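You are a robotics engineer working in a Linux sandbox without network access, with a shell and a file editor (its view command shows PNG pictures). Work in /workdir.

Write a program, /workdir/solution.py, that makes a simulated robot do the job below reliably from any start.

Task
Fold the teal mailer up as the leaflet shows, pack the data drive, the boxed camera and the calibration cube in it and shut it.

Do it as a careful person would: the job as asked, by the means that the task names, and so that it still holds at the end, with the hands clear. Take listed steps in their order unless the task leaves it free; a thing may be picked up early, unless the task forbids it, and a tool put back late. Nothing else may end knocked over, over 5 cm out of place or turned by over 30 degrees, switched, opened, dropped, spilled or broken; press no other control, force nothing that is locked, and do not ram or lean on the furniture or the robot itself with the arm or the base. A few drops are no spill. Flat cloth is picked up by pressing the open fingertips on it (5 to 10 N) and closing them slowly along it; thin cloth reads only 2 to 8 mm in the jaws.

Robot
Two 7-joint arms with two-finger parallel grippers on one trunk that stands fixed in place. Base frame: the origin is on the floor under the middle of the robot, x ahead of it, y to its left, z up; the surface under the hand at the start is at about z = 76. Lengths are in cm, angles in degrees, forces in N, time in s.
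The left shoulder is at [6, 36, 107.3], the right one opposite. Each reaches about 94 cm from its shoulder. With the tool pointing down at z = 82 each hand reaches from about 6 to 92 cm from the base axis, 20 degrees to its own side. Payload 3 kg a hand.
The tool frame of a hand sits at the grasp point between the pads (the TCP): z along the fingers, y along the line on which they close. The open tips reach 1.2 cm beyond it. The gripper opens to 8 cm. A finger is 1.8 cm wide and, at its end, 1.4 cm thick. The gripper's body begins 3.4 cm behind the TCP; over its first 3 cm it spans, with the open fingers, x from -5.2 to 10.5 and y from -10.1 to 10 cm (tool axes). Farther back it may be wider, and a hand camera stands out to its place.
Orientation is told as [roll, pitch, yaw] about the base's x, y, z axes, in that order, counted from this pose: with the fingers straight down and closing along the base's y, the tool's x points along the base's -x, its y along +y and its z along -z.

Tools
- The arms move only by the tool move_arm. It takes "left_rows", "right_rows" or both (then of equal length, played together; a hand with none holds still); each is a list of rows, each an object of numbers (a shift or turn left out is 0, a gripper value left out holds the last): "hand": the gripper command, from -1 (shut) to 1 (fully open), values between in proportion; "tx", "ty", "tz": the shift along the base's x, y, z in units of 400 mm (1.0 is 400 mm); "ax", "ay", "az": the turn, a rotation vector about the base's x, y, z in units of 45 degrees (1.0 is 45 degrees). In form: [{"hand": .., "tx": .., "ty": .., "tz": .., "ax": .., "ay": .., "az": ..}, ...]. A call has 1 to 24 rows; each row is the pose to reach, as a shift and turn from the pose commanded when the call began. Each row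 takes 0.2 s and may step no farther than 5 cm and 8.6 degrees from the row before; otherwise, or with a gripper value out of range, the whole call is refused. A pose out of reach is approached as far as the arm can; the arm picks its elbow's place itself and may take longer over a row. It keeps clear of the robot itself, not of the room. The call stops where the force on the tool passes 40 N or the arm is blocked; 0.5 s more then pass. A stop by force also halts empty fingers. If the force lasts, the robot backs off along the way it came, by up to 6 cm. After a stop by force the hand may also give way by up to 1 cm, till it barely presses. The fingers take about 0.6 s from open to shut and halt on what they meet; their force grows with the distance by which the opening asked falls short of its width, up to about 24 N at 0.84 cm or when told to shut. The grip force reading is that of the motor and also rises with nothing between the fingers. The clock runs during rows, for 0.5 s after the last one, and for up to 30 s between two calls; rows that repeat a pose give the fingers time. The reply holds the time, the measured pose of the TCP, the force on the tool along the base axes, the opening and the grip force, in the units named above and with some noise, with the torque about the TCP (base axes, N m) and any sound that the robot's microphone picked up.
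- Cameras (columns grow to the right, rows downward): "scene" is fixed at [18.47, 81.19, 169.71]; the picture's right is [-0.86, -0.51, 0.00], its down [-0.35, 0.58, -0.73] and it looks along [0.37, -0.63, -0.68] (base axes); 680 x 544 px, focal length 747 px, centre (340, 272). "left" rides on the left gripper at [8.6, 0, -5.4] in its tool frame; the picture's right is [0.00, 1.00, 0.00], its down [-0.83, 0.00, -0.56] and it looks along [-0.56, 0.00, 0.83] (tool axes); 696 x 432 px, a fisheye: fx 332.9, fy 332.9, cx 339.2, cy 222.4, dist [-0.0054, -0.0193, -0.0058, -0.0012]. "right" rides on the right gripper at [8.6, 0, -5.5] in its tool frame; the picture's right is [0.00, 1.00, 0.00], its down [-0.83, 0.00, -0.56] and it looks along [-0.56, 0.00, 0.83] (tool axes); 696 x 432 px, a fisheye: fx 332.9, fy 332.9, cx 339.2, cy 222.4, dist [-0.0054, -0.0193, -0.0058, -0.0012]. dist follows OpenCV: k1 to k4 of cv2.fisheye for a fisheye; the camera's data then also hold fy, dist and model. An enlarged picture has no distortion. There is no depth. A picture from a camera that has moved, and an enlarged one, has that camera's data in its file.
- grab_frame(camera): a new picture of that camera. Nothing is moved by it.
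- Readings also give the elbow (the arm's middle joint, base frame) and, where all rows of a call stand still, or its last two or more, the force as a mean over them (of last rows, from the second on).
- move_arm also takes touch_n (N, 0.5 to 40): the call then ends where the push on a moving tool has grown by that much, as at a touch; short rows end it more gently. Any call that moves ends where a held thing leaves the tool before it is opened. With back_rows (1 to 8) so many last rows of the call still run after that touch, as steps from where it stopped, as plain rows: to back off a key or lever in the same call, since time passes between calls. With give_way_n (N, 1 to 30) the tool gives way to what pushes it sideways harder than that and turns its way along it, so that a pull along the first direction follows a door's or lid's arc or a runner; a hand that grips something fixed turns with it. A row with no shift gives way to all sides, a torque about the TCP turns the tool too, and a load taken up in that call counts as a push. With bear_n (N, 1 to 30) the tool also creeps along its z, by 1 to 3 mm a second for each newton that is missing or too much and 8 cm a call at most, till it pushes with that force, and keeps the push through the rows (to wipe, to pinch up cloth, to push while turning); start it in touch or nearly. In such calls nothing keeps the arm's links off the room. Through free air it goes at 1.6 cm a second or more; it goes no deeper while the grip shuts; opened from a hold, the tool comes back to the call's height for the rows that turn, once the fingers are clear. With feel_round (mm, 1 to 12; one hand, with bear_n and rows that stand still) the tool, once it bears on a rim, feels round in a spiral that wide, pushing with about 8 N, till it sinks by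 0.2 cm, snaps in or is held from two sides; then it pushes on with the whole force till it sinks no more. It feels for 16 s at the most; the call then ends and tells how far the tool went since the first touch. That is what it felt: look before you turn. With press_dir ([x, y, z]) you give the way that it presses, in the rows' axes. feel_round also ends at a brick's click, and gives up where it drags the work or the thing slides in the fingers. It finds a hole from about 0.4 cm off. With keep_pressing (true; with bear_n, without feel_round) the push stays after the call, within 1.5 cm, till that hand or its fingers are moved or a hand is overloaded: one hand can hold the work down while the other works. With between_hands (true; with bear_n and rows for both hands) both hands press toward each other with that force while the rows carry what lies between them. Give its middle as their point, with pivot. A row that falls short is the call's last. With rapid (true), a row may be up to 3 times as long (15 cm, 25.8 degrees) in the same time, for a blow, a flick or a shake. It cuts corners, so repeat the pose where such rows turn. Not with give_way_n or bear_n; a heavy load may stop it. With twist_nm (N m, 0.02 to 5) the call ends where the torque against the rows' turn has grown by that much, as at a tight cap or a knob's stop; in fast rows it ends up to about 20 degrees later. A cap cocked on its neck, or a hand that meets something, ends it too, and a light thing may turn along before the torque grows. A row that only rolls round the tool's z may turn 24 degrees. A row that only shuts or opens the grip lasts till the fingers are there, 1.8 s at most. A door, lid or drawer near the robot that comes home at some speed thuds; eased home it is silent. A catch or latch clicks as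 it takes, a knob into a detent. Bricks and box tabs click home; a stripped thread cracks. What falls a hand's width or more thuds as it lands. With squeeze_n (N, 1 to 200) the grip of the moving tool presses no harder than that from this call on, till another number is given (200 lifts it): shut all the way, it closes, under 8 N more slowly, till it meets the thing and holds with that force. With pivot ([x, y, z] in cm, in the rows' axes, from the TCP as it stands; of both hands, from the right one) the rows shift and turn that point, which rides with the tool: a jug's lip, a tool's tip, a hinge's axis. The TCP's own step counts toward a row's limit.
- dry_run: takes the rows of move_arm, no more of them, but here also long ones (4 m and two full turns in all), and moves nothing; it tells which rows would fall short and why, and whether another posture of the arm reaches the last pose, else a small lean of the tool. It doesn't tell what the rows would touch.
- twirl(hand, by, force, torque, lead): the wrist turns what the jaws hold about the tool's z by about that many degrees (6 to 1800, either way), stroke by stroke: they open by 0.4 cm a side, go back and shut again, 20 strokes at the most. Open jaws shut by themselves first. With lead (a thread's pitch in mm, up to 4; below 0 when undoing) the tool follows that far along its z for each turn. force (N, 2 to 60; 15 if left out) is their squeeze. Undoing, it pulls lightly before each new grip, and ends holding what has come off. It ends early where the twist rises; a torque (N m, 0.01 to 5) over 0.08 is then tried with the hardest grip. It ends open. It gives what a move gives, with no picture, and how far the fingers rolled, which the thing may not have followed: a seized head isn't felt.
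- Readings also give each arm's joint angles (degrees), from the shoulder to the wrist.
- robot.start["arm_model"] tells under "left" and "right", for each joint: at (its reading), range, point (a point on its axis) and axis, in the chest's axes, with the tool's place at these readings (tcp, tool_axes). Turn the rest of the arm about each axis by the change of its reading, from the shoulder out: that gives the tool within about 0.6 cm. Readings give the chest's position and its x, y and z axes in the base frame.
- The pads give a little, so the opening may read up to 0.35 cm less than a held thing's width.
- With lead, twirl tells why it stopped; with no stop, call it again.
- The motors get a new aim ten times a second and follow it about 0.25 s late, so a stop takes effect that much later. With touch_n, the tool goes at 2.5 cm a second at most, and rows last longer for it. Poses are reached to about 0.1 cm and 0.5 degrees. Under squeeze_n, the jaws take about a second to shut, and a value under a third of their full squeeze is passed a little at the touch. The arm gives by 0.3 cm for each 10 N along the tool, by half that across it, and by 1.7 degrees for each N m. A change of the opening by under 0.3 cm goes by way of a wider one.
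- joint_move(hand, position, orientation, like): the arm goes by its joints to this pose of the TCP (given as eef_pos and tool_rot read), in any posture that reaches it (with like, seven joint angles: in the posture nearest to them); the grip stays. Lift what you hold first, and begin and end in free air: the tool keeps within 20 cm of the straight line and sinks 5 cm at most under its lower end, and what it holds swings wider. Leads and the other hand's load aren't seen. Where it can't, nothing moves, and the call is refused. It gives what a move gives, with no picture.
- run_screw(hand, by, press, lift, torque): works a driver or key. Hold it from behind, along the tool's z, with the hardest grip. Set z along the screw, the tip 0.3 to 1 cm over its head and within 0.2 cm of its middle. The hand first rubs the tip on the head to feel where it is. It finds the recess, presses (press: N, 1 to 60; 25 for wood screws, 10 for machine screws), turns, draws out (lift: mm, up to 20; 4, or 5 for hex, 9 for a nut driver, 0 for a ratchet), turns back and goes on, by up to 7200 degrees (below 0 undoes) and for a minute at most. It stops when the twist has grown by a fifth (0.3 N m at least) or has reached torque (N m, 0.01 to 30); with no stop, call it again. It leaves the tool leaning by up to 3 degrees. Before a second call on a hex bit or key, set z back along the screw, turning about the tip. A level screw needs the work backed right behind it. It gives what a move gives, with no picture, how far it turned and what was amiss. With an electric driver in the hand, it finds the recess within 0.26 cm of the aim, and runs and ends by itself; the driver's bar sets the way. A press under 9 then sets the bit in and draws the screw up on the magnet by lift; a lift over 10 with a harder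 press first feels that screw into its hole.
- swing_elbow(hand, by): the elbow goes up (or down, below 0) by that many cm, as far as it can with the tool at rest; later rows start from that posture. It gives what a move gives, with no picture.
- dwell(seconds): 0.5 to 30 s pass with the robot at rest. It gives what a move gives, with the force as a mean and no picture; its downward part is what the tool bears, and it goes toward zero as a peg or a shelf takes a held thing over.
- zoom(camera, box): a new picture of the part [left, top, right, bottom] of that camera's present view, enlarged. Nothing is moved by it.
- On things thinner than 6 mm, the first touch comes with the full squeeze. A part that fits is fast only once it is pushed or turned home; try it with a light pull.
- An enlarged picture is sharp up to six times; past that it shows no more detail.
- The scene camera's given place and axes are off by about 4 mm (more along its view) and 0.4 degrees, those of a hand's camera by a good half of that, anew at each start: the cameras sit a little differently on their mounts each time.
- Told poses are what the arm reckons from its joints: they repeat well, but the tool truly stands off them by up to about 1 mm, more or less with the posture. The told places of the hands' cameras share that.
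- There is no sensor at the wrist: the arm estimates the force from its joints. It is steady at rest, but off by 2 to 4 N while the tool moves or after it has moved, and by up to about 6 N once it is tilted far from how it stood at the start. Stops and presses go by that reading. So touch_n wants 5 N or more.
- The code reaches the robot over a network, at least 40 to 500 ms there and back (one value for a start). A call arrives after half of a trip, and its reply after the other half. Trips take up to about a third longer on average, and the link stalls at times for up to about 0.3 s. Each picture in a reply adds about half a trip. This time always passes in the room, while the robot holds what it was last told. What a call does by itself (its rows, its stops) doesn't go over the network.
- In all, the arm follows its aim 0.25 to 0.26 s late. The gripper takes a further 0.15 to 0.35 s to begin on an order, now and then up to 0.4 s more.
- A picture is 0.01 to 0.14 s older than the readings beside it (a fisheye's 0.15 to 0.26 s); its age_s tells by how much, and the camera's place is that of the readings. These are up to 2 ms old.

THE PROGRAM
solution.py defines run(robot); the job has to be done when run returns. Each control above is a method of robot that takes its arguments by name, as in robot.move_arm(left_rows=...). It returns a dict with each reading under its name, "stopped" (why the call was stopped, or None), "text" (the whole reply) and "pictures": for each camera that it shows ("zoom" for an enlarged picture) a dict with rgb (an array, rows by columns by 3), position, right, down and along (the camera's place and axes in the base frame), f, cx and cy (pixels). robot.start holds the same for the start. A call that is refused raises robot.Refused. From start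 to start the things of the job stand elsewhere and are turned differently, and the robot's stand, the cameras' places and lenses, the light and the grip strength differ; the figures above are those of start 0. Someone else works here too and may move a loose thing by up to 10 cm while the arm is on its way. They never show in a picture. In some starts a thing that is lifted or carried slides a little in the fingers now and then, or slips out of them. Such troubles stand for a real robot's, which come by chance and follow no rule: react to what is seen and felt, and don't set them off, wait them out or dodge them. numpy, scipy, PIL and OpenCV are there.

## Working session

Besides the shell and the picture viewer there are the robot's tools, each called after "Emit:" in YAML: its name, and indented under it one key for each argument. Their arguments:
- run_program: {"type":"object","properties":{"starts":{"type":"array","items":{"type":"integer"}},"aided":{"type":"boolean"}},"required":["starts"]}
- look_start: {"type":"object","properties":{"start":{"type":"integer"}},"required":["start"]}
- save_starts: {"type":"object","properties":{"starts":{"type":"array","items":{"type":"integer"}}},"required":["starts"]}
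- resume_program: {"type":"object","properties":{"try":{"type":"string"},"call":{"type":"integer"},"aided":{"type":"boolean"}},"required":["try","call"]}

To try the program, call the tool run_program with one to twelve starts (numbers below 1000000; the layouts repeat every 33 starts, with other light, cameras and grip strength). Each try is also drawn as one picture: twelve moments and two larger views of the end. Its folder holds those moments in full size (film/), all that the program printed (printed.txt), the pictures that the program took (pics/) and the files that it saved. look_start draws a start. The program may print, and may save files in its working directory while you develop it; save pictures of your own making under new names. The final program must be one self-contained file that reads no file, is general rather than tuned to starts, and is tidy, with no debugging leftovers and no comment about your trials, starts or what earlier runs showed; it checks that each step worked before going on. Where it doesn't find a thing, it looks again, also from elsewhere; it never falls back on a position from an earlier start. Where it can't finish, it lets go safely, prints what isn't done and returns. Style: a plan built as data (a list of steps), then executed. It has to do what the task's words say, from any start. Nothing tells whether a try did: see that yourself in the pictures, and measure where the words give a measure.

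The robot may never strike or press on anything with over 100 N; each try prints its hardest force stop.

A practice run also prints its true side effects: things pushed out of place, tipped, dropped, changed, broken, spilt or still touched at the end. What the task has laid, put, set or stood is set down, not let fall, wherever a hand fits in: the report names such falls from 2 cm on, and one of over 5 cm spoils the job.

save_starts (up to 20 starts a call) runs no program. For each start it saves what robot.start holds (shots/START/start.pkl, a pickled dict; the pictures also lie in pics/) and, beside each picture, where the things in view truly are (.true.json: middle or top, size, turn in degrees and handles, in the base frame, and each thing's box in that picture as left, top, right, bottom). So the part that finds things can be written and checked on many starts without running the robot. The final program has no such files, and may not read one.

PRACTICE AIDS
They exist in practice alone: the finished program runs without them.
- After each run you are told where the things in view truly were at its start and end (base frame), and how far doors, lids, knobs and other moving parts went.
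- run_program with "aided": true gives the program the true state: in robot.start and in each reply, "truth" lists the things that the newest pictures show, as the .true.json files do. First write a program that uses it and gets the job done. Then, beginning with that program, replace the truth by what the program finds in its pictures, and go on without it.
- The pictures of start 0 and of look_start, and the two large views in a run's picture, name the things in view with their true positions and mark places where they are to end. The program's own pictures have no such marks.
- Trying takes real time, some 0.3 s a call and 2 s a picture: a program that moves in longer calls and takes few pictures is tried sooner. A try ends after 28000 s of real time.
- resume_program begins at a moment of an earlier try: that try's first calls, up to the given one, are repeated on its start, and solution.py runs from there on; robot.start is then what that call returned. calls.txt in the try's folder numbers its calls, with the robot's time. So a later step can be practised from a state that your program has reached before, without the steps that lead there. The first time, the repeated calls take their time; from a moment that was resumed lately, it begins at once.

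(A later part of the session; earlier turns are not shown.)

```bash
cd /workdir/dev; cat p4_job.py
```

```text
# ---------------------------------------------------------------- the work

class Bench:
    """What is known of the mailer, and moves given in its axes."""

    def __init__(self, robot):
        self.arms = Arms(robot)
        self.eyes = Eyes(robot, self.arms)
        self.frame, self.bend = None, dict.fromkeys(CREASES, 0.0)
        self.map = self.place = self.holder = None
        self.attempt = 0
        self.resting, self.views, self.clicks_before = set(), [], {}
        self.things, self.tray, self.stowed = {}, [], set()

    def world(self, stops):
        return [(self.frame @ stop[0], stop[1]) if isinstance(stop, tuple) else self.frame @ stop for stop in stops]

    def go(self, side, *stops, **options):
        self.go_both({side: stops}, **options)

    def go_both(self, paths, **options):
        self.resting -= set(paths)
        self.arms.move_both({side: self.world(stops) for side, stops in paths.items()}, **options)

    def at(self, side):
        return inv(self.frame) @ self.arms.aim[side]

    def prepare(self, side, *stops, beside=()):
        self.arms.prepare(side, self.world(stops), self.world(beside))

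    def touch_down(self, side, depth, force=8.0, step=0.3):
        require(self.arms.touch(side, shift(0, 0, -depth) @ self.arms.aim[side], force, step),
                "the hand did not meet the card")

    def pinch(self, side):
        require(0.1 < self.arms.jaws(side, 0) < 0.6, "the jaws did not close on the card")

    def vantage(self, side, target, attitude, height):
        """A pose within reach, in the base frame, from which the hand's camera sees the target."""
        sight = attitude[:3, :3] @ (-sin(22), 0, cos(22))
        pose, link = put(attitude, target + sight * height / sight[2], LENS), self.arms.links[side]
        while link.spare(pose) < 3:
            pose = shift(*unit(link.shoulder - pose[:3, 3])[:2], 0) @ pose
        return pose

    def lookout(self, side):
        """The pose, high beside the mailer, from which a hand looks at it and sets out."""
        attitude = rz(heading(self.frame)) @ along_u(side, 8)
        return inv(self.frame) @ self.vantage(side, apply(self.frame, (3, 0, 6)), attitude, 36)

    def aside(self, side):
        pose = put(along_u(side, 10), (-2, side * 27, 22))
        return shift(max(0, 48 - (self.frame @ pose)[0, 3]), 0, 0) @ pose

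    def rest(self, *sides):
        paths = {side: [(self.lookout(side), OPEN)] * 3 for side in sides if side not in self.resting}
        if paths:
            self.go_both(paths)
        self.resting |= set(sides)

    def look(self, *creases):
        """Measures the mailer's place and these creases with the free hands' cameras."""
        for _ in range(3):
            sides = [side for side in NAME if side != self.holder]
            self.rest(*sides)
            views = self.views = [self.eyes.grab(side) for side in sides]
            state = self.eyes.measure(views, self.frame, self.bend, creases)
            if state:
                self.frame, self.bend = state
                return
            if self.holder:
                self.unhold()
            else:
                self.frame = self.eyes.search(views + [self.eyes.grab()], self.bend, *ANYWHERE)
                self.resting.clear()
        raise Trouble("the mailer was not recognised")

    def survey(self):
        """Finds the blank, calibrates the hands' cameras on it and maps the table."""
        self.arms.move_both({side: [(put(DOWN, (44, 14 + side * 19, 108), (0, 0, 0)), OPEN)] * 3 for side in NAME})
        self.resting.clear()
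        self.frame = self.eyes.search([self.eyes.grab(side) for side in (LEFT, RIGHT, None)], {}, *ANYWHERE)
        views = []
        for side in NAME:
            front = self.vantage(side, apply(self.frame, (6, 0, 0)), rz(heading(self.frame) / 2) @ DOWN, 44)
            self.go(-side, self.aside(-side))
            self.go(side, *[(inv(self.frame) @ front, OPEN)] * 3)
            views.append(self.eyes.grab(side))
            self.rest(side)
        self.rest(*NAME)
        views += [self.eyes.grab(side) for side in NAME]
        self.frame = self.eyes.calibrate(views, self.eyes.search(views, {}, *ANYWHERE))
        require(min(self.eyes.support([view], self.frame, {}) for view in views) > 0.7, "the blank was not found")
        self.map = TableMap(views, self.frame)

    def glance(self, side):
        """Just before a touch: makes sure that the mailer is still where it was seen."""
        self.go(side, *[self.at(side)] * 2)
        require(self.eyes.confirms(self.eyes.grab(side), self.frame, self.bend), "the mailer has been moved")

    def press(self, side, attitude, u, v, force, beside=()):
        """Holds the flat card down on the table."""
        spot = put(attitude, (u, v, CARD + HALF_PAD * abs(attitude[2, 0]) + 0.8))
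        over = shift(0, side * 2, 12) @ spot
        self.prepare(side, over, spot, beside=beside)
        self.go(side, (over, OPEN))
        self.glance(side)
        self.go(side, spot)
        self.touch_down(side, 2.0)
        self.holder = side
        self.arms.bear(side, force)

    def hold(self, side):
        """Has this hand hold the blank down by the flat side wall on its side."""
        if self.holder != side:
            if self.holder:
                self.unhold()
                self.look()
            others = [put(along_v(-side, 20), (u, side, 9)) for u in (-3, 3)]
            self.press(side, along_u(side, 8), 0, side * 18.2, 20, others)

    def unhold(self):
        if self.holder:
            side, self.holder = self.holder, None
            self.arms.rise(side, 8)
            self.go(side, self.aside(side))
            self.rest(side)

    def let_go(self):
        """Opens both hands and takes them back and up, from wherever they are."""
        arms, holder, self.holder = self.arms, self.holder, None
        for side in sorted(set(NAME) - self.resting, key=lambda side: side == holder):
            arms.aim[side] = arms.pose(side)
            if arms.aim[side][2, 3] < TABLE + 28:
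                arms.play({side: [(arms.aim[side], min(OPEN, max(arms.gap[side], arms.width(side) + 1.5)))]})
                arms.play({side: [arms.aim[side] @ shift(0, 0, -7)]}, step=2)
                arms.play({side: [shift(0, 0, max(0, TABLE + 30 - arms.aim[side][2, 3])) @ arms.aim[side]]})


class Folding(Bench):
    """From the flat blank to the open box."""

    def find_edge(self, side, spot):
        """Creeps along the table up to the front wall's cut edge; tells how far and how high the finger then is."""
        def lowest():
            corners = [(x, y, TIP) for x in (-HALF_PAD, HALF_PAD) for y in (-FINGER, FINGER)]
            return apply(inv(self.frame) @ self.arms.pose(side), corners)[:, 2].min()

        self.go(side, spot(3, 0.8))
        self.touch_down(side, 1.5, 6, 0.15)
        floor = lowest() - CARD
        height, pushes = floor + 0.09, []
        self.go(side, spot(3, 1.2), spot(-0.7, 1.2), spot(-0.7, height + 0.3), step=2)
        for depth in np.arange(-0.5, 1.5, 0.2):
            self.go(side, *[spot(depth, height)] * 3)
            pushes.append(-self.arms.force(side) @ self.frame[:3, 0])
            if pushes[-1] - pushes[0] > 4:
                return depth + (7 - pushes[-1] + pushes[0]) / 14, height
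            height += 0.4 * (0.08 - lowest() + floor)
        raise Trouble("the finger did not meet the blank's edge")

    def tip_base(self):
        """With the lid held down, tips the base up by the front wall, which breaks both their creases."""
        far = self.frame @ put(along_u(RIGHT, 20), (14.2, -4.5, 0.6))
        s = LEFT if self.arms.links[RIGHT].spare(far) > 2 else RIGHT
        lean, v, radius, top = 15 if s == LEFT else 22, s * 2.8, 11.43 + HINGE_U, 66
        hinge, attitude = vec(HINGE_U, 0, CARD / 2), along_u(s, lean)

        def spot(depth, height):
            return put(attitude, (-11.43 + depth - FINGER, v, height + HALF_PAD * sin(lean)))

        def hook(angle, gap=OPEN):
            edge = apply(turn((0, 1, 0), angle, hinge), (-11.43, v, 0))
            return put(along_u(s, lean, -24), edge, (0, -s * gap / 2, TIP - 2.2))

        def carry(base, front):
            return (turn((0, 1, 0), base, hinge) @ turn((0, 1, 0), front, vec(-HINGE_U, 0, CARD / 2))
                    @ turn((0, 1, 0), -top, hinge) @ hook(top, CARD))

        self.place = self.map.best_place(self.frame, BLANK)
        self.press(-s, along_u(-s, 20), 14.2, -s * 4.5, 24, [hook(45), hook(top)])
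        self.prepare(s, spot(3, 6), spot(0, 0), spot(8, 15), hook(12), hook(40), hook(top),
                     carry(top - 20, 28), carry(20, 63), carry(0, 90))
        first = 12
        if self.bend["back"] < 8:
            self.go(s, (spot(3, 6), 0.0))
            depth, height = self.find_edge(s, spot)

            def arc(angle, reach=radius):
                reach -= CARD * sin(angle)
                return spot(depth + radius - reach * cos(angle), height + reach * sin(angle))

            self.go(s, arc(0), arc(0), *[arc(angle) for angle in sweep(0, 60, 3.5)])
            self.go(s, arc(59, radius + 1.5), step=1)
        else:
            first = min(12, self.bend["back"] - 2)
        self.go(s, (shift(-3, 0, 4) @ hook(45), OPEN), shift(-2.5, 0, 4) @ hook(first),
                shift(-2, 0, 0) @ hook(first), hook(first), step=2)
        self.go(s, *[hook(angle) for angle in sweep(first, top, 4)], *[hook(top)] * 2,
                *[(hook(top, gap), gap) for gap in sweep(OPEN, 1.0, 0.5)], (hook(top, CARD), 0.0))
        self.pinch(s)
        self.arms.wait(8)
        self.go(s, *[carry(base, (top - base) * 1.4) for base in sweep(top, top - 20, 3)])
        self.holder = None
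        self.arms.rise(-s, 3)
        self.go(-s, put(along_u(-s, 20), (14, -s * 18, 12)), self.aside(-s))
        self.frame = self.frame @ shift(-1.5, 0, 0)         # draws the tuck's end out from under what stands behind it
        self.go(s, carry(top - 20, 28), step=0.5)
        self.go(s, *[carry(base, 90 - base * 62 / (top - 20)) for base in sweep(top - 20, 0, 3)])
        self.bend["back"] = 29
        self.drag(s, 48)

    def drag(self, side, set_angle):
        """Slides the mailer to the work place by its pinched front wall, and lets that spring back to its set."""
        grip, springy = self.at(side), set_angle < 70
        self.go(side, shift(0, 0, 0.3) @ grip)
        self.frame, self.bend["front"] = self.place, 89
        self.go_both({side: [shift(0, 0, 0.3) @ grip], -side: [self.aside(-side)]}, step=1.0, swing=2.5)
        self.go(side, grip)
        if springy:
            self.hold(-side)
        self.arms.jaws(side, OPEN if springy else 4)
        self.bend["front"] = set_angle
        self.arms.rise(side, 8)
        self.go(side, self.aside(side))

    def astray(self):
        off = inv(self.place) @ self.frame
        return np.linalg.norm(off[:2, 3]) > 3.5 or abs(heading(off)) > 7

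    def handy(self):
        """Whether the folded box stands at the best place for packing."""
        self.place = self.map.best_place(self.frame, BOX)
        return not self.astray()

    def fetch(self):
        """Takes the mailer by its front wall and brings it to the work place."""
        self.unhold()
        s = max(NAME, key=lambda side: min(self.arms.links[side].spare(frame @ put(along_u(side), (-5.7, 0, 3)))
                                           for frame in (self.frame, self.place)))
        upright = put(along_u(s, 10), (-HINGE_U - 0.1, s * 2.8, 3.3))

        def grip(angle):
            return turn((0, 1, 0), angle - 90, vec(-HINGE_U, 0, CARD / 2)) @ upright

        first = max(60, self.bend["front"])
        over = grip(first) @ shift(0, 0, -9)
        way = [self.aside(s), (over, 4.0 if first > 60 else 6.0)]
        self.go(-s, self.aside(-s))
        self.prepare(s, *way, upright, inv(self.frame) @ self.place @ upright)
        self.go(s, *way)
        self.glance(s)
        self.go(s, grip(first))
        self.pinch(s)
        self.go(s, *[grip(angle) for angle in sweep(first, 90, 5)])
        self.drag(s, self.bend["front"])

    @staticmethod
    def behind(side, end, reach, v, angle, tilt=0.0, inset=1.9, drop=1.9):
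        """Open jaws along u whose trailing finger bears from outside on the front (end -1) or back (end 1) wall."""
        r, drop = (reach, drop) if angle < 90 else (reach - inset, 0.0)
        point = (end * (HINGE_U + r * cos(angle) + 0.15 * sin(angle)), v,
                 0.15 + r * sin(angle) - 0.15 * cos(angle) - drop)
        return put(along_u(side, 8, tilt), point, (0, end * side * OPEN / 2, TIP))

    def front_wall(self):
        """Folds the front wall far over, so that it springs back to upright."""
        def at(angle):
            return self.behind(LEFT, -1, WALL, -3.5, angle,
                               inset=WALL - np.interp(angle, (90, 120, 160), (4.3, 5.2, 3.2)))

        self.hold(RIGHT)
        first = max(28, self.bend["front"] - 15)
        way = [put(along_u(LEFT, 8), (-8, 8, 18)), shift(0, 0, 7) @ at(first)]
        stroke = [at(first)] + [at(angle) for angle in (*sweep(first, 126, 6), *sweep(126, 159, 4))]
        self.prepare(LEFT, *way, *stroke[::4])
        self.go(LEFT, *way)
        self.go(LEFT, *stroke, step=3)
        self.arms.wait(8)
        self.go(LEFT, *[at(angle) for angle in sweep(159, 70, 8)], shift(0, 0, 6) @ at(70), way[0])
        self.bend.update({"front": 85, ("front ear", LEFT): -6, ("front ear", RIGHT): -6})

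    def back_wall(self):
        """Swings the lid over the base and presses the back wall down, so that it springs back to upright."""
        reach = 21.85

        def at(angle, inset=1.9):
            v, tilt = np.interp(angle, (35, 90), (3, -1)), np.interp(angle, (112, 142, 160), (0, 38, 20))
            drop = np.interp(angle, (29, 60, 90), (2.7, 1.5, 1.9))      # pulls at the lid, so as not to kink it
            return self.behind(LEFT, 1, reach, v, angle, tilt, inset, drop)

        self.hold(RIGHT)
        first = max(12, self.bend["back"] + 0.74 * self.bend["lid"] - 8)
        over = shift(0, 0, 7) @ at(first)
        way = [shift(0, 0, max(0, 22 - over[2, 3])) @ over, over]
        stroke = [at(angle) for angle in (first, *sweep(first, 142, 4))]
        stroke += [at(142, inset) for inset in sweep(1.9, reach - 4.4, 1.2)]
        stroke += [at(angle, reach - 4.4) for angle in sweep(142, 156, 2)]
        back = stroke[-21:][::-1] + [at(angle) for angle in sweep(142, 78, 4)]
        self.prepare(LEFT, *way, *stroke[::3])
        self.go(LEFT, *way)
        self.go(LEFT, *stroke, step=3)
        self.arms.wait(8)
        self.go(LEFT, *back, shift(0, 0, 7) @ at(78))
        self.bend.update({"back": 88, ("back ear", LEFT): -12, ("back ear", RIGHT): -12})

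    def ear(self, s, wall):
        """Swings a wall's ear far inward, so that it springs back to square."""
        end, name = 1 if wall == "back" else -1, (wall + " ear", s)
        self.hold(-s)
        hinge = apply(unfold({wall: min(90, self.bend[wall] + 3)})[wall],
< truncated lines 314-406 >
...) for k in parts],
                          -s: [rolled(roll * (1 - k)) @ grip for k in parts]})
            self.go(s, *[up(angle) for angle in sweep(55, 90, 5)])
            self.go(s, *[over(angle) for angle in sweep(0, 90, 6)])
            self.go(s, *[down(angle) for angle in sweep(0, 90, 4)])
        self.latch(s)
        self.arms.jaws(-s, 4)
        self.arms.rise(-s, 8)
        self.go_both({side: [self.aside(side)] for side in NAME})
        self.bend = bent_to(self.bend, ("outer", s), 90)
        self.bend.update({"front": 88, "back": 86, ("front ear", s): 90, ("back ear", s): 90})

    def latch(self, side):
        """Squeezes the double wall and strokes it downward till its tabs click into the base."""
        arms, pinched = self.arms, self.arms.aim[side]
        for _ in range(3):
            for stop in (pinched, (pinched, 0.0), (pinched, 0.85)):
                arms.play({side: [stop]})
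            arms.play({side: [shift(0, 0, TABLE + 2.9 - pinched[2, 3]) @ pinched]}, step=0.2)
            arms.play({side: [arms.aim[side]] * 8}, bear_n=20)
            arms.play({side: [(arms.aim[side], 3.0)]})
            arms.rise(side, 2)
            if self.clicked(side):
                break
        arms.move(side, shift(0, 0, 5) @ pinched)

    def clicked(self, side):
        return self.arms.clicks >= self.clicks_before.get(side, math.inf) + 2

    def doubled(self, side):
        """Whether this side wall was last seen upright, with its inner half down."""
        return self.bend["outer", side] > 82


OVER_WALL = 7.2         # the height of an item's underside as it crosses the wall
LOOKOUTS = [(60, -22), (50, -30), (72, -12), (52, 4), (74, -34), (42, -12)]


class Packing(Folding):
    """From the tray into the box."""

    def find(self, item):
        """Looks for an item where it was last seen, where the first one lay, and then all over the table."""
        near = [self.things[item][:2, 3]] if item in self.things else []
        for x, y in near + self.tray + LOOKOUTS:
            self.resting.discard(RIGHT)
            self.arms.move(RIGHT, *[(self.vantage(RIGHT, vec(x, y, TABLE), DOWN, 36), OPEN)] * 3)
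            pose = self.eyes.find(self.eyes.grab(RIGHT), item, (x + 3, y), 24)
            if pose is not None:
                self.things[item], self.tray = pose, self.tray or [pose[:2, 3]]
                return pose
        raise Trouble("the %s was not found" % item.name)

    def way_to_grip(self, item, pose):
        """The turn of the item's axes and the tilt of the tool with which both it and its place are in reach."""
        def cost(choice):
            grip = self.grip_on(item, choice[1])
            ends = pose @ rz(choice[0]) @ grip, self.frame @ shift(*item.route[-1]) @ grip
            spare = min(self.arms.links[RIGHT].spare(end) for end in ends)
            overhang = max(0, self.bend["back"] + self.bend["lid"] - 92 - choice[1])
            return 40 * max(0, 1.5 - spare) + 10 * overhang + 5 * choice[1] + abs(wrap(heading(pose) + choice[0] - 10))

        return min(((spin, tilt) for spin in range(0, 360, 90 if item is CUBE else 180) for tilt in (0, 6, 12, 18)),
                   key=cost)

    @staticmethod
    def grip_on(item, tilt):
        """The tool's pose in the axes of the item, whose origin is the middle of its underside."""
        return put(along_v(RIGHT, 0, -tilt), (-item.behind, 0, item.size[2] - item.depth))

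    def holds(self, item):
        return abs(self.arms.width(RIGHT) - item.size[1]) < 0.45

    def pick(self, item, pose):
        """Grips the item; tells the tool's pose in the item's axes, and how its top looks from there."""
        arms = self.arms
        for attempt in range(4):
            spin, tilt = self.way_to_grip(item, pose)
            grip = self.grip_on(item, tilt)
            over = shift(0, 0, 9) @ pose @ rz(spin) @ grip
            if attempt == 0:
                arms.move(RIGHT, shift(0, 0, 14) @ over)
                arms.prepare(RIGHT, [over, shift(0, 0, -9) @ over, self.frame @ shift(-3, -19.5, 7) @ grip,
                                     self.frame @ shift(0, 0, 7) @ grip, self.frame @ grip])
            arms.move(RIGHT, *[(over, OPEN)] * 3)
            last, pose = pose, self.eyes.find(self.eyes.grab(RIGHT), item, pose[:2, 3], 11)
            require(pose is not None, "the %s is no longer where it was" % item.name)
            spin += round(wrap(heading(last) - heading(pose)) / 180) * 180
            self.things[item] = pose
            if np.linalg.norm((pose - last)[:3, 3]) < 1.5:
                break
        goal = pose @ rz(spin) @ grip
        arms.move(RIGHT, (shift(0, 0, 3.2) @ goal, item.size[1] + 1.6))
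        require(not arms.touch(RIGHT, goal, 9, 0.5), "a finger met something beside the " + item.name)
        arms.jaws(RIGHT, 0)
        view, pose = self.eyes.grab(RIGHT), arms.pose(RIGHT) @ inv(grip)
        require(self.holds(item) and self.eyes.gripped(view, item, pose @ rz(-spin)),
                "the jaws did not close on the middle of the " + item.name)
        return grip, self.eyes.learn(view, item, pose)

    def seat(self, item, grip, face):
        """The tool's pose in the item's axes, as the hand's camera now shows it."""
        self.go(RIGHT, *[self.at(RIGHT)] * 2)
        view, tool = self.eyes.grab(RIGHT), self.arms.pose(RIGHT)
        pose = self.eyes.held(view, face, tool @ inv(grip))
        require(pose is not None and self.holds(item), "the %s has slid too far in the jaws" % item.name)
        return inv(pose) @ tool

    def lower(self, item, grip, face):
        """Lowers the item into the box, a little to one side if it is blocked; tells the rest of the tool's way."""
        for side in (0, -1, 1):
            grip = self.seat(item, grip, face)
            route = [shift(*np.multiply(item.leeway, side)) @ self.above_walls(shift(*point) @ grip)
                     for point in ((*item.route[0][:2], OVER_WALL), *item.route)]
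            self.go(RIGHT, route[0])
            if not self.arms.touch(RIGHT, self.frame @ route[1], 10, 0.5):
                return route[2:]
            if side == 1 and apply(self.at(RIGHT) @ inv(grip), (0, 0, item.size[2]))[2] < WALL - 0.4:
                return []                   # it rests on another item and is still clear of the lid
            self.go(RIGHT, route[0], step=2)
        raise Trouble("the %s does not go into the box" % item.name)

    def pack(self, item):
        """Carries the item low to the box's side, lifts it over the wall and sets it down inside."""
        self.unhold()
        self.go(LEFT, self.aside(LEFT))
        pose = self.find(item)
        if self.inside(pose):
            self.stowed.add(item)
            return
        grip, face = self.pick(item, pose)
        picked = self.at(RIGHT)
        wide, lifted = min(-25.5, picked[1, 3]), shift(0, 0, 3.7) @ picked
        way = [picked, lifted, shift(0, wide - picked[1, 3], 0) @ lifted]
        way += [shift(-3, across, 4.1) @ grip for across in (wide, -19.5)]
        try:
            self.go(RIGHT, lifted, step=2)
            self.go(RIGHT, *way[2:], step=3)
            grip = self.seat(item, grip, face)
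            way += [shift(u, v, OVER_WALL) @ grip for u, v in ((-3, -14), (-2, item.route[0][1]))]
            self.go(RIGHT, *way[-2:], step=3)
            self.glance(LEFT)
            rest = self.lower(item, grip, face)
        except Trouble:
            self.put_back(item, way)
            raise
        for stop in rest:
            self.go(RIGHT, stop, step=0.6)
        self.arms.jaws(RIGHT, item.size[1] + 0.6)
        self.things[item], down = self.frame @ shift(*item.route[-1]), self.at(RIGHT)
        self.go(RIGHT, shift(0, 0, 6) @ down, shift(-3, 0, 8) @ down, step=2)
        self.go(RIGHT, shift(-8, -4, 22) @ grip)

    @staticmethod
    def above_walls(pose):
        """This pose of the tool, raised if the gripper's body would be down on the walls."""
        return shift(0, 0, max(0, 1.85 + abs(pose[2, 0]) * 2 - apply(pose, (0, 0, TIP))[2])) @ pose

    def put_back(self, item, way):
        """Takes the item back the way that it came and sets it down, if it is still in the jaws."""
        self.arms.aim[RIGHT] = self.arms.pose(RIGHT)
        if self.holds(item):
            reached = np.argmin([np.linalg.norm((stop - self.at(RIGHT))[:3, 3]) for stop in way[1:]]) + 1
            self.go(RIGHT, *way[reached:0:-1], step=3)
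            self.arms.touch(RIGHT, self.frame @ way[0], 8, 0.5)
        self.things[item] = self.arms.pose(RIGHT)

    def inside(self, pose):
        return pose is not None and (abs(apply(inv(self.frame), pose[:3, 3])[:2]) < (4.5, 7.5)).all()

    def packed(self, item):
        """Whether the item has been seen in the box."""
        return item in self.stowed or any(self.inside(self.eyes.find(view, item, self.frame[:2, 3], 8))
                                          for view in self.views)


class Job(Packing):
    """From the packed box to the shut one."""

    def lid_axes(self, lid):
        """Origin in the middle of the lid's crease, w along the lid, u out of its back."""
        back = self.bend["back"]
        return shift(*apply(unfold({"back": back})["back"], (LID_U, 0, CARD / 2))) @ ry(90 - back - lid)

    def tuck_axes(self, lid, tuck):
        return self.lid_axes(lid) @ shift(0, 0, TUCK_U - LID_U) @ ry(-tuck)

    def tuck_grip(self, side):
        """The pose, in the tuck's axes, that pinches it as near to its middle as the arm reaches."""
        tuck = self.frame @ self.tuck_axes(self.bend["lid"], self.bend["tuck"])
        for lean, v in ((15, 0), (15, 2.5), (20, 4), (27, 5)):
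            grip = put(along_u(side, lean), (0, side * v, 2.4))
            if self.arms.links[side].spare(tuck @ grip) > 2.5:
                break
        return grip

    def wing(self, s):
        """With the other hand holding the lid by its tuck, folds a wing far inward."""
        self.unhold()
        lid = self.lid_axes(self.bend["lid"])
        grip = self.tuck_axes(self.bend["lid"], self.bend["tuck"]) @ self.tuck_grip(-s)

        def at(angle):
            r = np.interp(angle, (0, 80, 100, 125), (3.4, 3.8, 3.2, 3.7))
            ahead = r * sin(angle) - 0.15 * cos(angle)
            gap = min(4.5, ahead + 0.15 + np.interp(angle, (110, 140), (2.0, 0.0))) if angle > 100 else 4.5
            y = np.interp(angle, (82, 98), (gap / 2 + FINGER, gap / 2))
            point = (-ahead, s * (WING_V + r * cos(angle) + 0.15 * sin(angle)), 6.3)
            return lid @ put(along_u(s, 70), point, (-HALF_PAD, -s * y, TIP)), gap

        first = min(self.bend["wing", s], 60) - 20
        start, stroke = at(first)[0], [at(angle) for angle in sweep(first, 158, 6)]
        way = [self.aside(s), (put(along_u(s, 40), (6, s * 22, 17)), 4.5), shift(0, s * 6, 0) @ start]
        self.go(s, self.aside(s))
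        self.prepare(-s, grip @ shift(0, 0, -7), grip)
        self.go(-s, (grip @ shift(0, 0, -7), 4.0))
        self.glance(-s)
        self.go(-s, grip)
        self.pinch(-s)
        self.prepare(s, *way, *stroke[::4])
        self.go(s, *way)
        self.go(s, start, step=2)
        self.go(s, *stroke)
        self.arms.wait(3)
        self.go(s, *[at(angle) for angle in sweep(158, 100, 7)], shift(0, s * 7, 1) @ at(100)[0],
                put(along_u(s, 40), (4, s * 23, 18)), self.aside(s))
        self.arms.jaws(-s, 4)
        self.go(-s, grip @ shift(0, 0, -7))
        self.bend["wing", s] = 91

    def hold_box(self, s):
        """Has this hand bear down on the side wall on its side."""
        if self.holder != s:
            self.unhold()
            spot = put(along_u(s, 40), (0, s * 9.5, 6.15))
            way = [self.aside(s), (shift(0, s * 6, 6) @ spot, 7.0)]
            self.prepare(s, *way, spot)
            self.go(s, *way)
            self.glance(s)
            self.go(s, shift(0, 0, 0.9) @ spot)
            self.touch_down(s, 2.1)
            self.holder = s
            self.arms.bear(s, 22)

    def tuck(self):
        """Bends the tuck, so that a finger can later turn it under the lid."""
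        s = RIGHT
        self.hold_box(-s)
        lid, tuck, grip = self.bend["lid"], self.bend["tuck"], self.tuck_grip(s)

        def at(k):
            return self.tuck_axes(lid - k * lid, tuck + k * (78 - tuck)) @ grip

        away, stroke = shift(0, 0, -5), [at(k) for k in sweep(0, 1, 0.05)]
        self.prepare(s, at(0) @ away, at(0), *stroke[3::4])
        self.go(s, (at(0) @ away, 4.0))
        self.go(s, at(0), step=2)
        self.pinch(s)
        self.go(s, *stroke)
        self.arms.wait(4)
        self.go(s, *[at(k) for k in sweep(1, 0.5, 0.05)])
        self.arms.jaws(s, 4)
        self.go(s, at(0.5) @ away, step=2)
        self.bend["tuck"] = 39

    def shut(self):
        """One finger lowers the lid while the other turns the tuck in behind the front wall."""
        s = RIGHT if self.arms.links[RIGHT].spare(self.frame @ put(along_u(RIGHT), (5, 0, 24))) > 1.5 else LEFT
        self.hold_box(-s)
        gap, attitude = 5.15, along_u(s, 0, -9)

        def lid(angle):
            return shift(5.55, 0, 5.96) @ ry(-angle)

        def on_tuck(angle, bent, r=3.5):
            outer = FINGER * np.interp(angle + bent, (90, 108), (1, 0))
            point = apply(lid(angle) @ shift(0, 0, TUCK_U - LID_U) @ ry(-bent), (0.15, 0, r + outer * 0.6))
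            return put(attitude, point, (0, -s * (gap / 2 + outer), TIP))

        def on_both(angle, bent):
            return min((on_tuck(angle, bent, r) for r in np.arange(1, 4.6, 0.02)),
                       key=lambda pose: abs(apply(inv(lid(angle)) @ pose, (0, s * gap / 2, TIP))[0] - 0.15))

        def on_lid(angle):
            return put(attitude, apply(lid(angle), (0.15, 0, 6.0)), (0, s * 3.5, TIP)), 7.0

        def through(pose, *states):
            return [pose(*(a + k * (b - a))) for a, b in zip(np.array(states), np.array(states[1:]))
                    for k in sweep(0, 1, 4 / max(4, abs(b - a).max()))]

        angle, bent = self.bend["back"] + self.bend["lid"] - 90, self.bend["tuck"]
        first = on_tuck(angle - 8, bent)
        strokes = [through(on_tuck, (angle - 8, bent), (angle + 2, bent), (30, bent + 16), (50, bent + 20), (55, 80)),
                   through(on_both, (55, 85), (55, 112), (62, 112), (72, 104)),
                   [on_lid(72)] * 3 + [on_lid(angle) for angle in sweep(72, 93, 2)]]
        self.prepare(s, shift(0, 0, 5) @ first, first, *sum(strokes, [])[::4])
        self.go(s, (shift(0, 0, 5) @ first, gap), first)
        for stroke in strokes:
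            self.go(s, *stroke)
        self.arms.wait(3)
        self.arms.rise(s, 8)
        self.go(s, self.aside(s))
        self.unhold()
        self.bend.update(back=91, lid=91, tuck=88)

    def is_shut(self):
        """Whether the lid was last seen lying level on the walls."""
        return abs(self.bend["back"] + self.bend["lid"] - 181) < 6
```

```bash
cd /workdir/dev; cat p1_arm.py p5_plan.py aid2.py
```

```text
class Linkage:
    """The joints of one arm, to foresee the postures that a path takes it through."""

    SEEDS = [(*upper, wrist) for wrist in (-130, -20, 80) for upper in (
        (45, 25, -25, 120, 35, 40), (20, 20, 0, 120, 0, 45), (-5, 30, 30, 120, -20, 45),
        (-25, 45, 55, 120, -45, 45), (-40, 70, 75, 115, -70, 60))]

    def __init__(self, model, chest):
        self.chest = vec(*chest)
        self.axes = np.array([a / np.linalg.norm(a) for a in np.array(model["axis"])])
        self.points, self.at = np.array(model["point"]), np.array(model["at"])
        self.low, self.high = np.array(model["range"]).T
        self.tool = shift(*model["tcp"])
        self.tool[:3, :3] = np.transpose(model["tool_axes"])
        self.shoulder = self.chest + self.points[0]
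        self.span = sum(np.linalg.norm(self.points[b] - self.points[a]) for a, b in ((0, 3), (3, 4)))
        self.wrist = apply(inv(self.tool), self.points[4])

    def spare(self, pose):
        """How much farther the arm could stretch with the tool in this pose."""
        x, y, z = (self.shoulder - pose[:3, 3]) @ pose[:3, :3]
        return self.span - math.hypot(math.hypot(x, y) - math.hypot(*self.wrist[:2]), z - self.wrist[2])

    def forward(self, joints):
        """The tool's pose, a point on each joint and each joint's axis."""
        pose, points, axes = shift(*self.chest), [], []
        for axis, point, angle in zip(self.axes, self.points, np.radians(joints - self.at)):
            points.append(pose[:3, :3] @ point + pose[:3, 3])
            axes.append(pose[:3, :3] @ axis)
            pose[:3, :3] = pose[:3, :3] @ cv2.Rodrigues(axis * angle)[0]
            pose[:3, 3] = points[-1] - pose[:3, :3] @ point
        return pose @ self.tool, np.array(points), np.array(axes)

    def follow(self, joints, goal, rounds=2):
        """The joints after the least motion that takes the tool to a goal near by."""
        for _ in range(rounds):
            pose, points, axes = self.forward(joints)
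            rates = np.vstack([np.cross(axes, pose[:3, 3] - points).T / 100, axes.T])
            miss = np.r_[(goal - pose)[:3, 3] / 100, cv2.Rodrigues(goal[:3, :3] @ pose[:3, :3].T)[0].ravel()]
            change = np.degrees(rates.T @ np.linalg.solve(rates @ rates.T + 1e-4 * np.eye(6), miss))
            joints = np.clip(joints + change * min(1, 20 / (abs(change).max() + 1e-9)), self.low, self.high)
        return joints

    def balls(self, joints):
        """Centres and radii of balls that fill the arm from the elbow on."""
        pose, points, _ = self.forward(joints)
        chain = [points[3], points[4], apply(pose, (0, 0, -22)), apply(pose, (0, 0, -13))]
        centres = np.vstack([np.linspace(a, b, n, endpoint=False) for a, b, n in zip(chain, chain[1:], (8, 2, 2))]
                            + [apply(pose, [(0, 0, -13), (0, -8, -7), (0, 0, -7), (0, 8, -7), (9, 0, -6)])])
        return centres, np.r_[[7.0] * 8, 6.0, 6.0, 5.5, 5.0, 4.5, 2.5, 2.5, 2.5, 2.0]

    def strain(self, joints, goal, other):
        """How near a posture is to each of the arm's limits: 0 is easy, 1 is at the limit."""
        pose, points, _ = self.forward(joints)
        centres, radii = self.balls(joints)
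        apart = np.linalg.norm(centres[:, None] - other[0], axis=2) - radii[:, None] - other[1]
        return np.maximum(0, vec(
            np.linalg.norm((goal - pose)[:3, 3]) * 4,
            1 - min((joints - self.low).min(), (self.high - joints).min()) / 20,
            1 - joints[5] / 25,
            1 - apart[:13].min() / 12,
            1 - (np.hypot(*points[3][:2]) - 20) / 15,
            1 - (centres[:12, 2] - radii[:12] - TABLE).min() / 6))

    def good_starts(self, path, other, now):
        """The postures at the path's first pose from which the arm follows the path most easily, the best first."""
        trials = []
        for seed in [now] + self.SEEDS:
            start = self.follow(vec(*seed), path[0], 16)
            if any(abs(start - known).max() < 8 for _, known in trials):
                continue
            joints, worst = start, 0
            for pose in path:
                joints = self.follow(joints, pose)
                worst = np.maximum(worst, self.strain(joints, pose, other))
                if worst.max() > 3:
                    break
            trials.append(((worst ** 2).sum() + 0.001 * abs(start - now).max(), start))
        trials.sort(key=lambda trial: trial[0])
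        return [start for cost, start in trials if cost < trials[0][0] + 0.5]


class Arms:
    """Both arms: turns poses into rows and keeps track of what was last commanded."""

    def __init__(self, robot):
        self.robot = robot
        self.reading, self.clicks = robot.start, 0
        self.aim = {side: self.pose(side) for side in NAME}
        self.gap = {side: min(OPEN, self.width(side)) for side in NAME}
        self.links = {side: Linkage(robot.start["arm_model"][name], robot.start["chest position"])
                      for side, name in NAME.items()}

    def pose(self, side):
        roll, pitch, yaw = self.reading[NAME[side] + "_tool_rot"]
        return shift(*self.reading[NAME[side] + "_eef_pos"]) @ rz(yaw) @ ry(pitch) @ rx(roll) @ DOWN

    def force(self, side):
        return vec(*self.reading[NAME[side] + "_contact_force"])

    def joints(self, side):
        return vec(*self.reading[NAME[side] + "_joint angles"])

    def width(self, side):
        return self.reading[NAME[side] + "_grip_width"]

    def note(self, reply):
        self.reading = reply
        self.clicks += sum(line.count("click") for line in reply["text"].splitlines() if line.startswith("heard"))
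        return reply

    @staticmethod
    def track(pose, gap, stops, step, swing):
        """Rows (pose, opening) through the stops; a stop is a pose or a pair of pose and opening."""
        rows = []
        for stop in stops:
            goal, goal_gap = stop if isinstance(stop, tuple) else (stop, gap)
            move, spin = goal[:3, 3] - pose[:3, 3], rotvec(pose, goal)
            count = max(1, math.ceil(max(np.linalg.norm(move) / step, np.linalg.norm(spin) / swing) - 1e-6))
            for k in np.arange(1, count + 1) / count:
                rows.append((shift(*(k * move)) @ turn(spin, k, pose[:3, 3]) @ pose, goal_gap))
            pose, gap = goal, goal_gap
        return rows

    def play(self, paths, step=4.0, swing=8.0, patience=10, **options):
        """Moves the hands through their stops; tells whether they got to the end unstopped."""
        tracks = {side: self.track(self.aim[side], self.gap[side], stops, step, swing) for side, stops in paths.items()}
        length = max(map(len, tracks.values()))
        for rows in tracks.values():
            rows += rows[-1:] * (length - len(rows))
        for first in range(0, length, 24):
            call = {}
            for side, rows in tracks.items():
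                start, call[NAME[side] + "_rows"] = self.aim[side], []
                for pose, gap in rows[first:first + 24]:
                    values = (*(pose[:3, 3] - start[:3, 3]) / 40, *rotvec(start, pose) / 45, gap / 4 - 1)
                    call[NAME[side] + "_rows"].append(
                        dict(zip(("tx", "ty", "tz", "ax", "ay", "az", "hand"), map(float, values))))
                    self.aim[side], self.gap[side] = pose, gap
            reply = self.note(self.robot.move_arm(**call, **options))
            short = any(np.linalg.norm((self.pose(side) - self.aim[side])[:3, 3])
                        > 0.8 + 0.04 * np.linalg.norm(self.force(side)) for side in paths)
            if reply["stopped"] or short or "bear_n" in options:
                for side in paths:
                    self.aim[side] = self.pose(side)
                done = self.rows_done(reply)
                if done is not None and first + done < length and patience:
                    rest = {side: rows[first + done:] for side, rows in tracks.items()}
                    return self.play(rest, step, swing, patience - 1, **options)
                if reply["stopped"] or "bear_n" not in options:
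                    return False
        return True

    def rows_done(self, reply):
        """If a call has ended early for a harmless reason: after how many of its rows the path goes on."""
        sprung = re.search(r"row (\d+) \((\w+) hand\): the held thing left", reply["stopped"] or "")
        if sprung and self.gap[LEFT if sprung[2] == "left" else RIGHT] > 0:
            return int(sprung[1]) - 1       # card that was only being pushed has snapped off the fingers
        short = re.findall(r"row (\d+): [^;]*; short by ([\d.]+) cm", reply["text"])
        if short and not reply["stopped"] and float(short[-1][1]) < 4:
            return int(short[-1][0])        # the arm could only come near to a pose on the way
        return None

    def move(self, side, *stops, **options):
        self.move_both({side: stops}, **options)

    def move_both(self, paths, **options):
        if not self.play(paths, **options):
            reasons = [line for line in self.reading["text"].splitlines() if "reach" in line]
            raise Trouble(self.reading["stopped"] or " ".join(reasons) or "an arm did not get where it was sent")

    def touch(self, side, goal, force=6.0, step=0.3):
        """Goes towards the goal till the hand meets something; tells whether it did."""
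        self.play({side: [goal]}, step=step, touch_n=force)
        return bool(self.reading["stopped"])

    def bear(self, side, force, **options):
        """Presses down and keeps doing so."""
        self.play({side: [self.aim[side]] * 3}, bear_n=force, keep_pressing=True, press_dir=[0, 0, -1], **options)

    def jaws(self, side, gap, **options):
        self.move(side, (self.aim[side], gap), **options)
        return self.width(side)

    def prepare(self, side, stops, beside=()):
        """Takes, in free air, the posture that suits the stops to come and leaves the other hand room for its own."""
        start, link, now = self.aim[side], self.links[-side], self.joints(-side)
        path = [start] + [pose for pose, _ in self.track(start, 0, stops, 6, 12)]
        centres, radii = zip(link.balls(now), *[link.balls(link.follow(now, pose, 16)) for pose in beside])
        angles = Rotation.from_matrix((start @ inv(DOWN))[:3, :3]).as_euler("xyz", degrees=True)
        for joints in self.links[side].good_starts(path, (np.vstack(centres), np.hstack(radii)), self.joints(side)):
            if abs(joints - self.joints(side)).max() > 10:
                try:
                    self.note(self.robot.joint_move(hand=NAME[side], position=start[:3, 3].tolist(),
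                                                    orientation=angles.tolist(), like=joints.tolist()))
                except self.robot.Refused:
                    continue
                self.aim[side] = self.pose(side)
                require(not self.reading["stopped"], self.reading["stopped"])
            return
        raise Trouble("the %s arm found no way into a fit posture" % NAME[side])

    def wait(self, seconds):
        self.note(self.robot.dwell(seconds=seconds))

    def rise(self, side, height):
        """Takes the hand straight up from wherever it has come to rest."""
        self.aim[side] = self.pose(side)
        self.play({side: [shift(0, 0, 2) @ self.aim[side]]}, step=1)
        self.aim[side] = self.pose(side)
        self.move(side, shift(0, 0, height - 2) @ self.aim[side])

    def balls(self):
        """Centres and radii of balls that cover both arms with their fingers."""
        centres, radii = [], []
        for side, link in self.links.items():
            half = self.width(side) / 2
            fingers = [(0, way * (half + y), z) for way in (-1, 1) for y, z in ((0.7, 0.4), (1.1, -1.2), (2, -2.8))]
            arm = link.balls(self.joints(side))
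            centres += [arm[0], apply(self.pose(side), fingers + [(0, y, -6) for y in (-4, 4)])]
            radii += [arm[1], [1.4] * 6 + [2.6] * 2]
        return np.vstack(centres), np.concatenate(radii)


# ---------------------------------------------------------------- the plan

# act does a step; the creases are measured after it (None: no look is needed); done is its check.
Step = namedtuple("Step", "text act creases done")
TRIES = 4


def make_plan(job):
    def bent(name, least, most=180):
        return lambda: least <= job.bend[name] <= most

    def do(action, *arguments):
        return lambda: action(*arguments)

    walls = ["front", "back"]
    plan = [
        Step("find the blank", job.survey, None, lambda: job.map is not None),
        Step("break the creases of the front and back walls", job.tip_base, walls, bent("front", 20)),
        Step("stand the front wall up", job.front_wall, ["front"], bent("front", 80)),
        Step("stand the back wall up", job.back_wall, ["back"], bent("back", 78)),
    ]
    plan += [Step("fold the %s %s ear in" % (NAME[s], wall), do(job.ear, s, wall), [wall, (wall + " ear", s)],
                  bent((wall + " ear", s), 75)) for s in (RIGHT, LEFT) for wall in ("back", "front")]
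    plan += [Step("bring the back wall upright", job.right_back_wall, ["back"], bent("back", 84))]
    plan += [Step("fold the %s side wall over and lock it" % NAME[s], do(job.side_wall, s), [("outer", s)],
                  lambda s=s: job.clicked(s) and job.doubled(s)) for s in (LEFT, RIGHT)]
    plan += [Step("set the box handy for packing", job.fetch, [], job.handy)]
    plan += [Step("pack the " + item.name, do(job.pack, item), [], do(job.packed, item))
             for item in (DRIVE, CAMERA, CUBE)]
    plan += [Step("fold the %s wing in" % NAME[s], do(job.wing, s), [("wing", s)], bent(("wing", s), 75))
             for s in (LEFT, RIGHT)]
    plan += [Step("bend the tuck", job.tuck, ["tuck"], bent("tuck", 28)),
             Step("shut the lid with the tuck inside", job.shut, ["lid", "tuck"], job.is_shut)]
    return plan


def carry_out(job, step, refused):
    """Does a step, and does it again from a new look till its check holds."""
    for job.attempt in range(TRIES):
        if step.done():
            return True
        try:
            if job.place is not None and job.bend["front"] > 20 and job.astray():
                job.fetch()
            else:
                step.act()
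        except (Trouble, refused) as trouble:
            print("%s: %s" % (step.text, trouble))
            job.let_go()
        if step.creases is not None:
            job.look(*step.creases)
    return step.done()


def run(robot):
    job = Job(robot)
    plan = make_plan(job)
    for number, step in enumerate(plan):
        try:
            if carry_out(job, step, robot.Refused):
                continue
        except (Trouble, robot.Refused, ValueError) as trouble:
            print("%s: %s" % (step.text, trouble))
        job.let_go()
        print("Not done: " + "; ".join(left.text for left in plan[number:]))
        return
    print("The mailer is folded, packed and shut.")


# DEV SHIM
import pickle, builtins, traceback
np.set_printoptions(precision=2, suppress=True, linewidth=190)
LOG = open('log.txt', 'w')
def log(*a): builtins.print(*a, file=LOG, flush=True)
def print(*a):
    log('>>', *a); builtins.print(' '.join(map(str, a))[:230])
TN = {'front': 'front wall', 'back': 'back wall', 'lid': 'lid', 'tuck': 'tuck'}
for _s in (1, -1):
    for _k, _n in (('front ear', 'front ear'), ('back ear', 'back ear'), ('wing', 'lid wing'), ('outer', 'outer wall'), ('top', 'wall top'), ('inner', 'inner wall')):
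        TN[_k, _s] = NAME[_s] + ' ' + _n
SHORT = {k: (k[0].upper() if isinstance(k, str) else 'LR'[k[1] < 0] + ''.join(w[0] for w in k[0].split())) for k in TN}
SHORT['lid'] = 'Lid'
PIV = {'front ear': -8.62, 'back ear': 8.62, 'wing': 16.78}
class Aid:
    def __init__(s): s.T = {}; s.ang = {}; s.seen = {}; s.frame = np.eye(4); s.n = 0; s.data = []; s.snaps = []; s.qs = []; s.job = None; s.step = ''
    def take(s, r):
        if 'truth' not in r: return
        s.seen = {t['name']: t for t in r['truth']}; s.T.update(s.seen)
        for k, n in TN.items():
            for t in r['truth']:
                if t['name'] == 'teal mailer ' + n or (k == 'tuck' and 'tuck' in t['name']): s.ang[k] = t.get('now', 0); s.seen[k] = t
        s.fit()
    def fit(s):
        if 'teal mailer' not in s.seen: return s.frame
        m = s.T['teal mailer']; P = unfold(s.ang); a = []; b = []
        for k, (par, pt, ax, _) in PANELS.items():
            if k in s.seen and (par == 'base' or par in s.seen and abs(s.ang.get(par, 0)) < 0.3 and abs(P[par][2, 2] - 1) < 1e-4 and s.seen[k]['pivot'][2] < 76.5):
                a.append((PIV.get(k[0], pt[0]), pt[1])); b.append(s.seen[k]['pivot'][:2])
        yaw = m['yaw'] + 90; c = vec(*m['centre'][:2])
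        if len(a) >= 2 and not m.get('tilt'):
            a = np.array(a); b = np.array(b); da = a - a.mean(0); db = b - b.mean(0)
            yaw = math.degrees(math.atan2((da[:, 0] * db[:, 1] - da[:, 1] * db[:, 0]).sum(), (da * db).sum()))
            c = np.mean(b, 0) - rz(yaw)[:2, :2] @ np.mean(a, 0)
        s.frame = shift(*c, 76.0) @ rz(yaw)
        return s.frame
    def angles(s, ang=None):
        ang = s.ang if ang is None else ang
        return ' '.join(f"{SHORT[k]}{'=' if k in s.seen or ang is not s.ang else '?'}{ang[k]:.0f}" for k in TN if abs(ang.get(k, 0)) > 2.4)
    def item(s, item):
        t = s.T.get(item.name)
        return None if t is None else shift(*t['centre'][:2], t['centre'][2] - item.size[2] / 2) @ rz(t['yaw'])
    def call(s, name, kw, r):
        s.n += 1; s.take(r); j = s.job
        if 'left_eef_pos' not in r or j is None or j.frame is None: return
        j.arms.reading = r; G = j.frame
        fr = [f.name for f in traceback.extract_stack() if f.name in vars(Folding) or f.name in vars(Packing) or f.name in vars(Job) or f.name in ('press', 'look', 'unhold', 'let_go', 'survey')]
        out = f"#{s.n} {r['time']:.0f}s {fr[-1] if fr else ''} {name[:5] if name != 'move_arm' else ''}"
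        for h in NAME:
            if NAME[h] + '_rows' in kw or kw.get('hand') == NAME[h] or j.holder == h:
                out += f" {'LR'[h<0]}{apply(inv(G), j.arms.pose(h)[:3,3]).round(1)} F{(G[:3,:3].T@j.arms.force(h)).round(0)} g{j.arms.width(h):.2f} q6:{j.arms.joints(h)[5]:.0f}"
        (ca, ra), (cb, rb) = (j.arms.links[h].balls(j.arms.joints(h)) for h in NAME); cl = (np.linalg.norm(ca[:, None] - cb, axis=2) - ra[:, None] - rb).min()
        if cl < 9: out += f" cl{cl:.1f}"
        if 'reach' in r['text']: out += f" q{j.arms.joints(1).round()}{j.arms.joints(-1).round()}"
        d = inv(G) @ s.frame; out += f" | {s.angles()} | d{d[0,3]:.2f},{d[1,3]:.2f},{heading(d):.1f}"
        if s.T.get('teal mailer', {}).get('tilt'): out += f" tilt{s.T['teal mailer']['tilt']}"
        if fr and fr[-1] in ('pack', 'pick', 'seat', 'put_back', 'lower'):
            for it in (DRIVE, CAMERA, CUBE):
                if it.name in s.seen and np.linalg.norm((s.item(it) - j.arms.pose(RIGHT))[:3, 3]) < 4.5:
                    out += f" inhand{apply(inv(j.arms.pose(RIGHT)), s.T[it.name]['centre'])} t{s.T[it.name].get('tilt')}"
        if r.get('stopped'): out += ' STOP ' + r['stopped'][:110]
        for l in r['text'].split('\n'):
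            if l.startswith('heard') or 'reach' in l: out += ' ' + l[:200]
        log(out.replace('. ', ' ').replace('.]', ']').replace('[ ', '[').replace('  ', ' '))
        s.qs.append((s.n, j.arms.joints(1), j.arms.joints(-1), 'other arm' in r['text']))
        s.snaps.append((str(s.n), s.frame, dict(s.ang), {h: (j.arms.pose(h), j.arms.width(h)) for h in NAME}, {k: v for k, v in s.T.items() if 'foot_top_z' in v}))
    def save(s):
        pickle.dump(s.qs, open('qs.pkl', 'wb')); pickle.dump(s.snaps, open('snaps.pkl', 'wb')); pickle.dump(s.data, open('data.pkl', 'wb'))
AID = Aid()
class Spy:
    def __init__(s, robot): s.r = robot; s.start = robot.start; s.Refused = robot.Refused; AID.take(robot.start)
    def __getattr__(s, name):
        def f(**kw):
            r = getattr(s.r, name)(**kw); AID.call(name, kw, r); return r
        return f
RealEyes = Eyes
_align = Print.align
def align(*a):
    r = _align(*a); SCORES.append(r); return r
SCORES = []; Print.align = align
class Eyes(RealEyes):
    def grab(s, side=None):
        v = RealEyes.grab(s, side); j = AID.job
        fr = [f.name for f in traceback.extract_stack()][-3:-1]
        v.record = dict(n=AID.n, step=AID.step, by=fr, side=side, camera={k: x for k, x in v.picture.items() if k != 'rgb'}, balls=s.arms.balls(), mount=s.mounts.get(side), frame=AID.frame, ang=dict(AID.ang),
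                        seen=[k for k in AID.seen], things={k: t for k, t in AID.T.items() if 'foot_top_z' in t}, belief=(j.frame, dict(j.bend)), tools={h: s.arms.pose(h) for h in NAME})
        AID.data.append(v.record)
        return v
    def measure(s, views, frame, bend, creases):
        for v in views: v.record.update(frame=AID.frame, ang=dict(AID.ang), creases=creases)
        if TRUTH: return AID.frame, {**bend, **AID.ang}
        st = RealEyes.measure(s, views, frame, bend, creases)
        if st is None: log('>> MEASURE FAILED')
        return st
    def confirms(s, view, frame, bend):
        ok = RealEyes.confirms(view, frame, bend); d = np.linalg.norm((AID.frame - frame)[:2, 3])
        if ok != (d < 1): log('>> CONFIRMS', ok, 'at', d)
        return d < 1 if TRUTH else ok
    def find(s, view, item, near, reach):
        p = RealEyes.find(view, item, near, reach); s.score = max(x[0] for x in SCORES[-4:]); T = AID.item(item)
        if p is not None and T is not None:
            d = inv(T) @ p; log('   find', item.name, reach, round(s.score, 2), d[:3, 3], round(wrap(heading(d), 180), 1))
            if np.linalg.norm(d[:2, 3]) > 0.6: log('>> FOUND OFF', item.name, reach, s.score, d[:3, 3])
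        else: log('   find', item.name, reach, round(s.score, 2), p is not None)
        return p
    def gripped(s, view, item, pose):
        ok = RealEyes.gripped(view, item, pose); log('   gripped', ok, round(SCORES[-1][0], 2), (SCORES[-1][1] - pose)[:3, 3]); return ok
    def held(s, view, face, pose):
        p = RealEyes.held(view, face, pose); s.score = SCORES[-1][0]
        if p is not None:
            d = inv(pose) @ p; log('>> slid' if np.linalg.norm(d[:3, 3]) > .4 else '   held', round(s.score, 2), d[:3, 3], rotvec(np.eye(4), d))
        else: log('>> HELD LOST', s.score)
        return p
real_run, real_carry, real_init = run, carry_out, Bench.__init__
def init(s, robot): real_init(s, robot); AID.job = s
Bench.__init__ = init
RESUME = None
STATES = {}
def plain(k): return k.name if isinstance(k, Item) else k
def carry_out(job, step, refused):
    global RESUME
    if RESUME:
        if step.text != RESUME['step']: return True
        R, RESUME = RESUME, None
        job.frame, job.bend, job.place, job.holder, job.resting, job.clicks_before = R['job']
        job.things = {it: R['things'][it.name] for it in (DRIVE, CAMERA, CUBE) if it.name in R['things']}
        job.map = TableMap.__new__(TableMap); job.map.__dict__.update(R['map'])
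        job.eyes.__dict__.update(R['eyes']); job.arms.aim, job.arms.gap, job.arms.clicks = R['arms']
        AID.T, AID.ang, AID.frame, AID.n = R['aid']; job.arms.reading = {**R['reading'], **job.arms.reading}
    if job.map is not None:
        import copy
        STATES[step.text] = copy.deepcopy(dict(step=step.text, job=(job.frame, job.bend, job.place, job.holder, job.resting, job.clicks_before), things={k.name: v for k, v in job.things.items()},
            map={k: v.astype(np.float16).astype(np.float32) for k, v in vars(job.map).items()}, eyes={k: v for k, v in vars(job.eyes).items() if k not in ('robot', 'arms')}, arms=(job.arms.aim, job.arms.gap, job.arms.clicks), aid=(AID.T, AID.ang, AID.frame, AID.n),
            reading={k: v for k, v in job.arms.reading.items() if k not in ('pictures', 'truth')}))
        pickle.dump(STATES, open('states.pkl', 'wb'))
    AID.step = step.text; log('=====', step.text); ok = real_carry(job, step, refused); AID.save()
    if job.frame is not None:
        d = inv(AID.frame) @ job.frame
        log('----', ok, 'at', AID.frame[:2, 3], round(heading(AID.frame), 1), f'err {d[0,3]:.2f},{d[1,3]:.2f},{heading(d):.1f}', 'true', AID.angles(), '|| est', AID.angles(job.bend), [(it.name[-4:], apply(inv(AID.frame), AID.item(it)[:3, 3]).round(1).tolist(), round(heading(inv(AID.frame) @ AID.item(it)))) for it in (DRIVE, CAMERA, CUBE) if it in job.things and AID.item(it) is not None])
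    return ok
def run(robot):
    try: real_run(Spy(robot))
    finally: AID.save()
```

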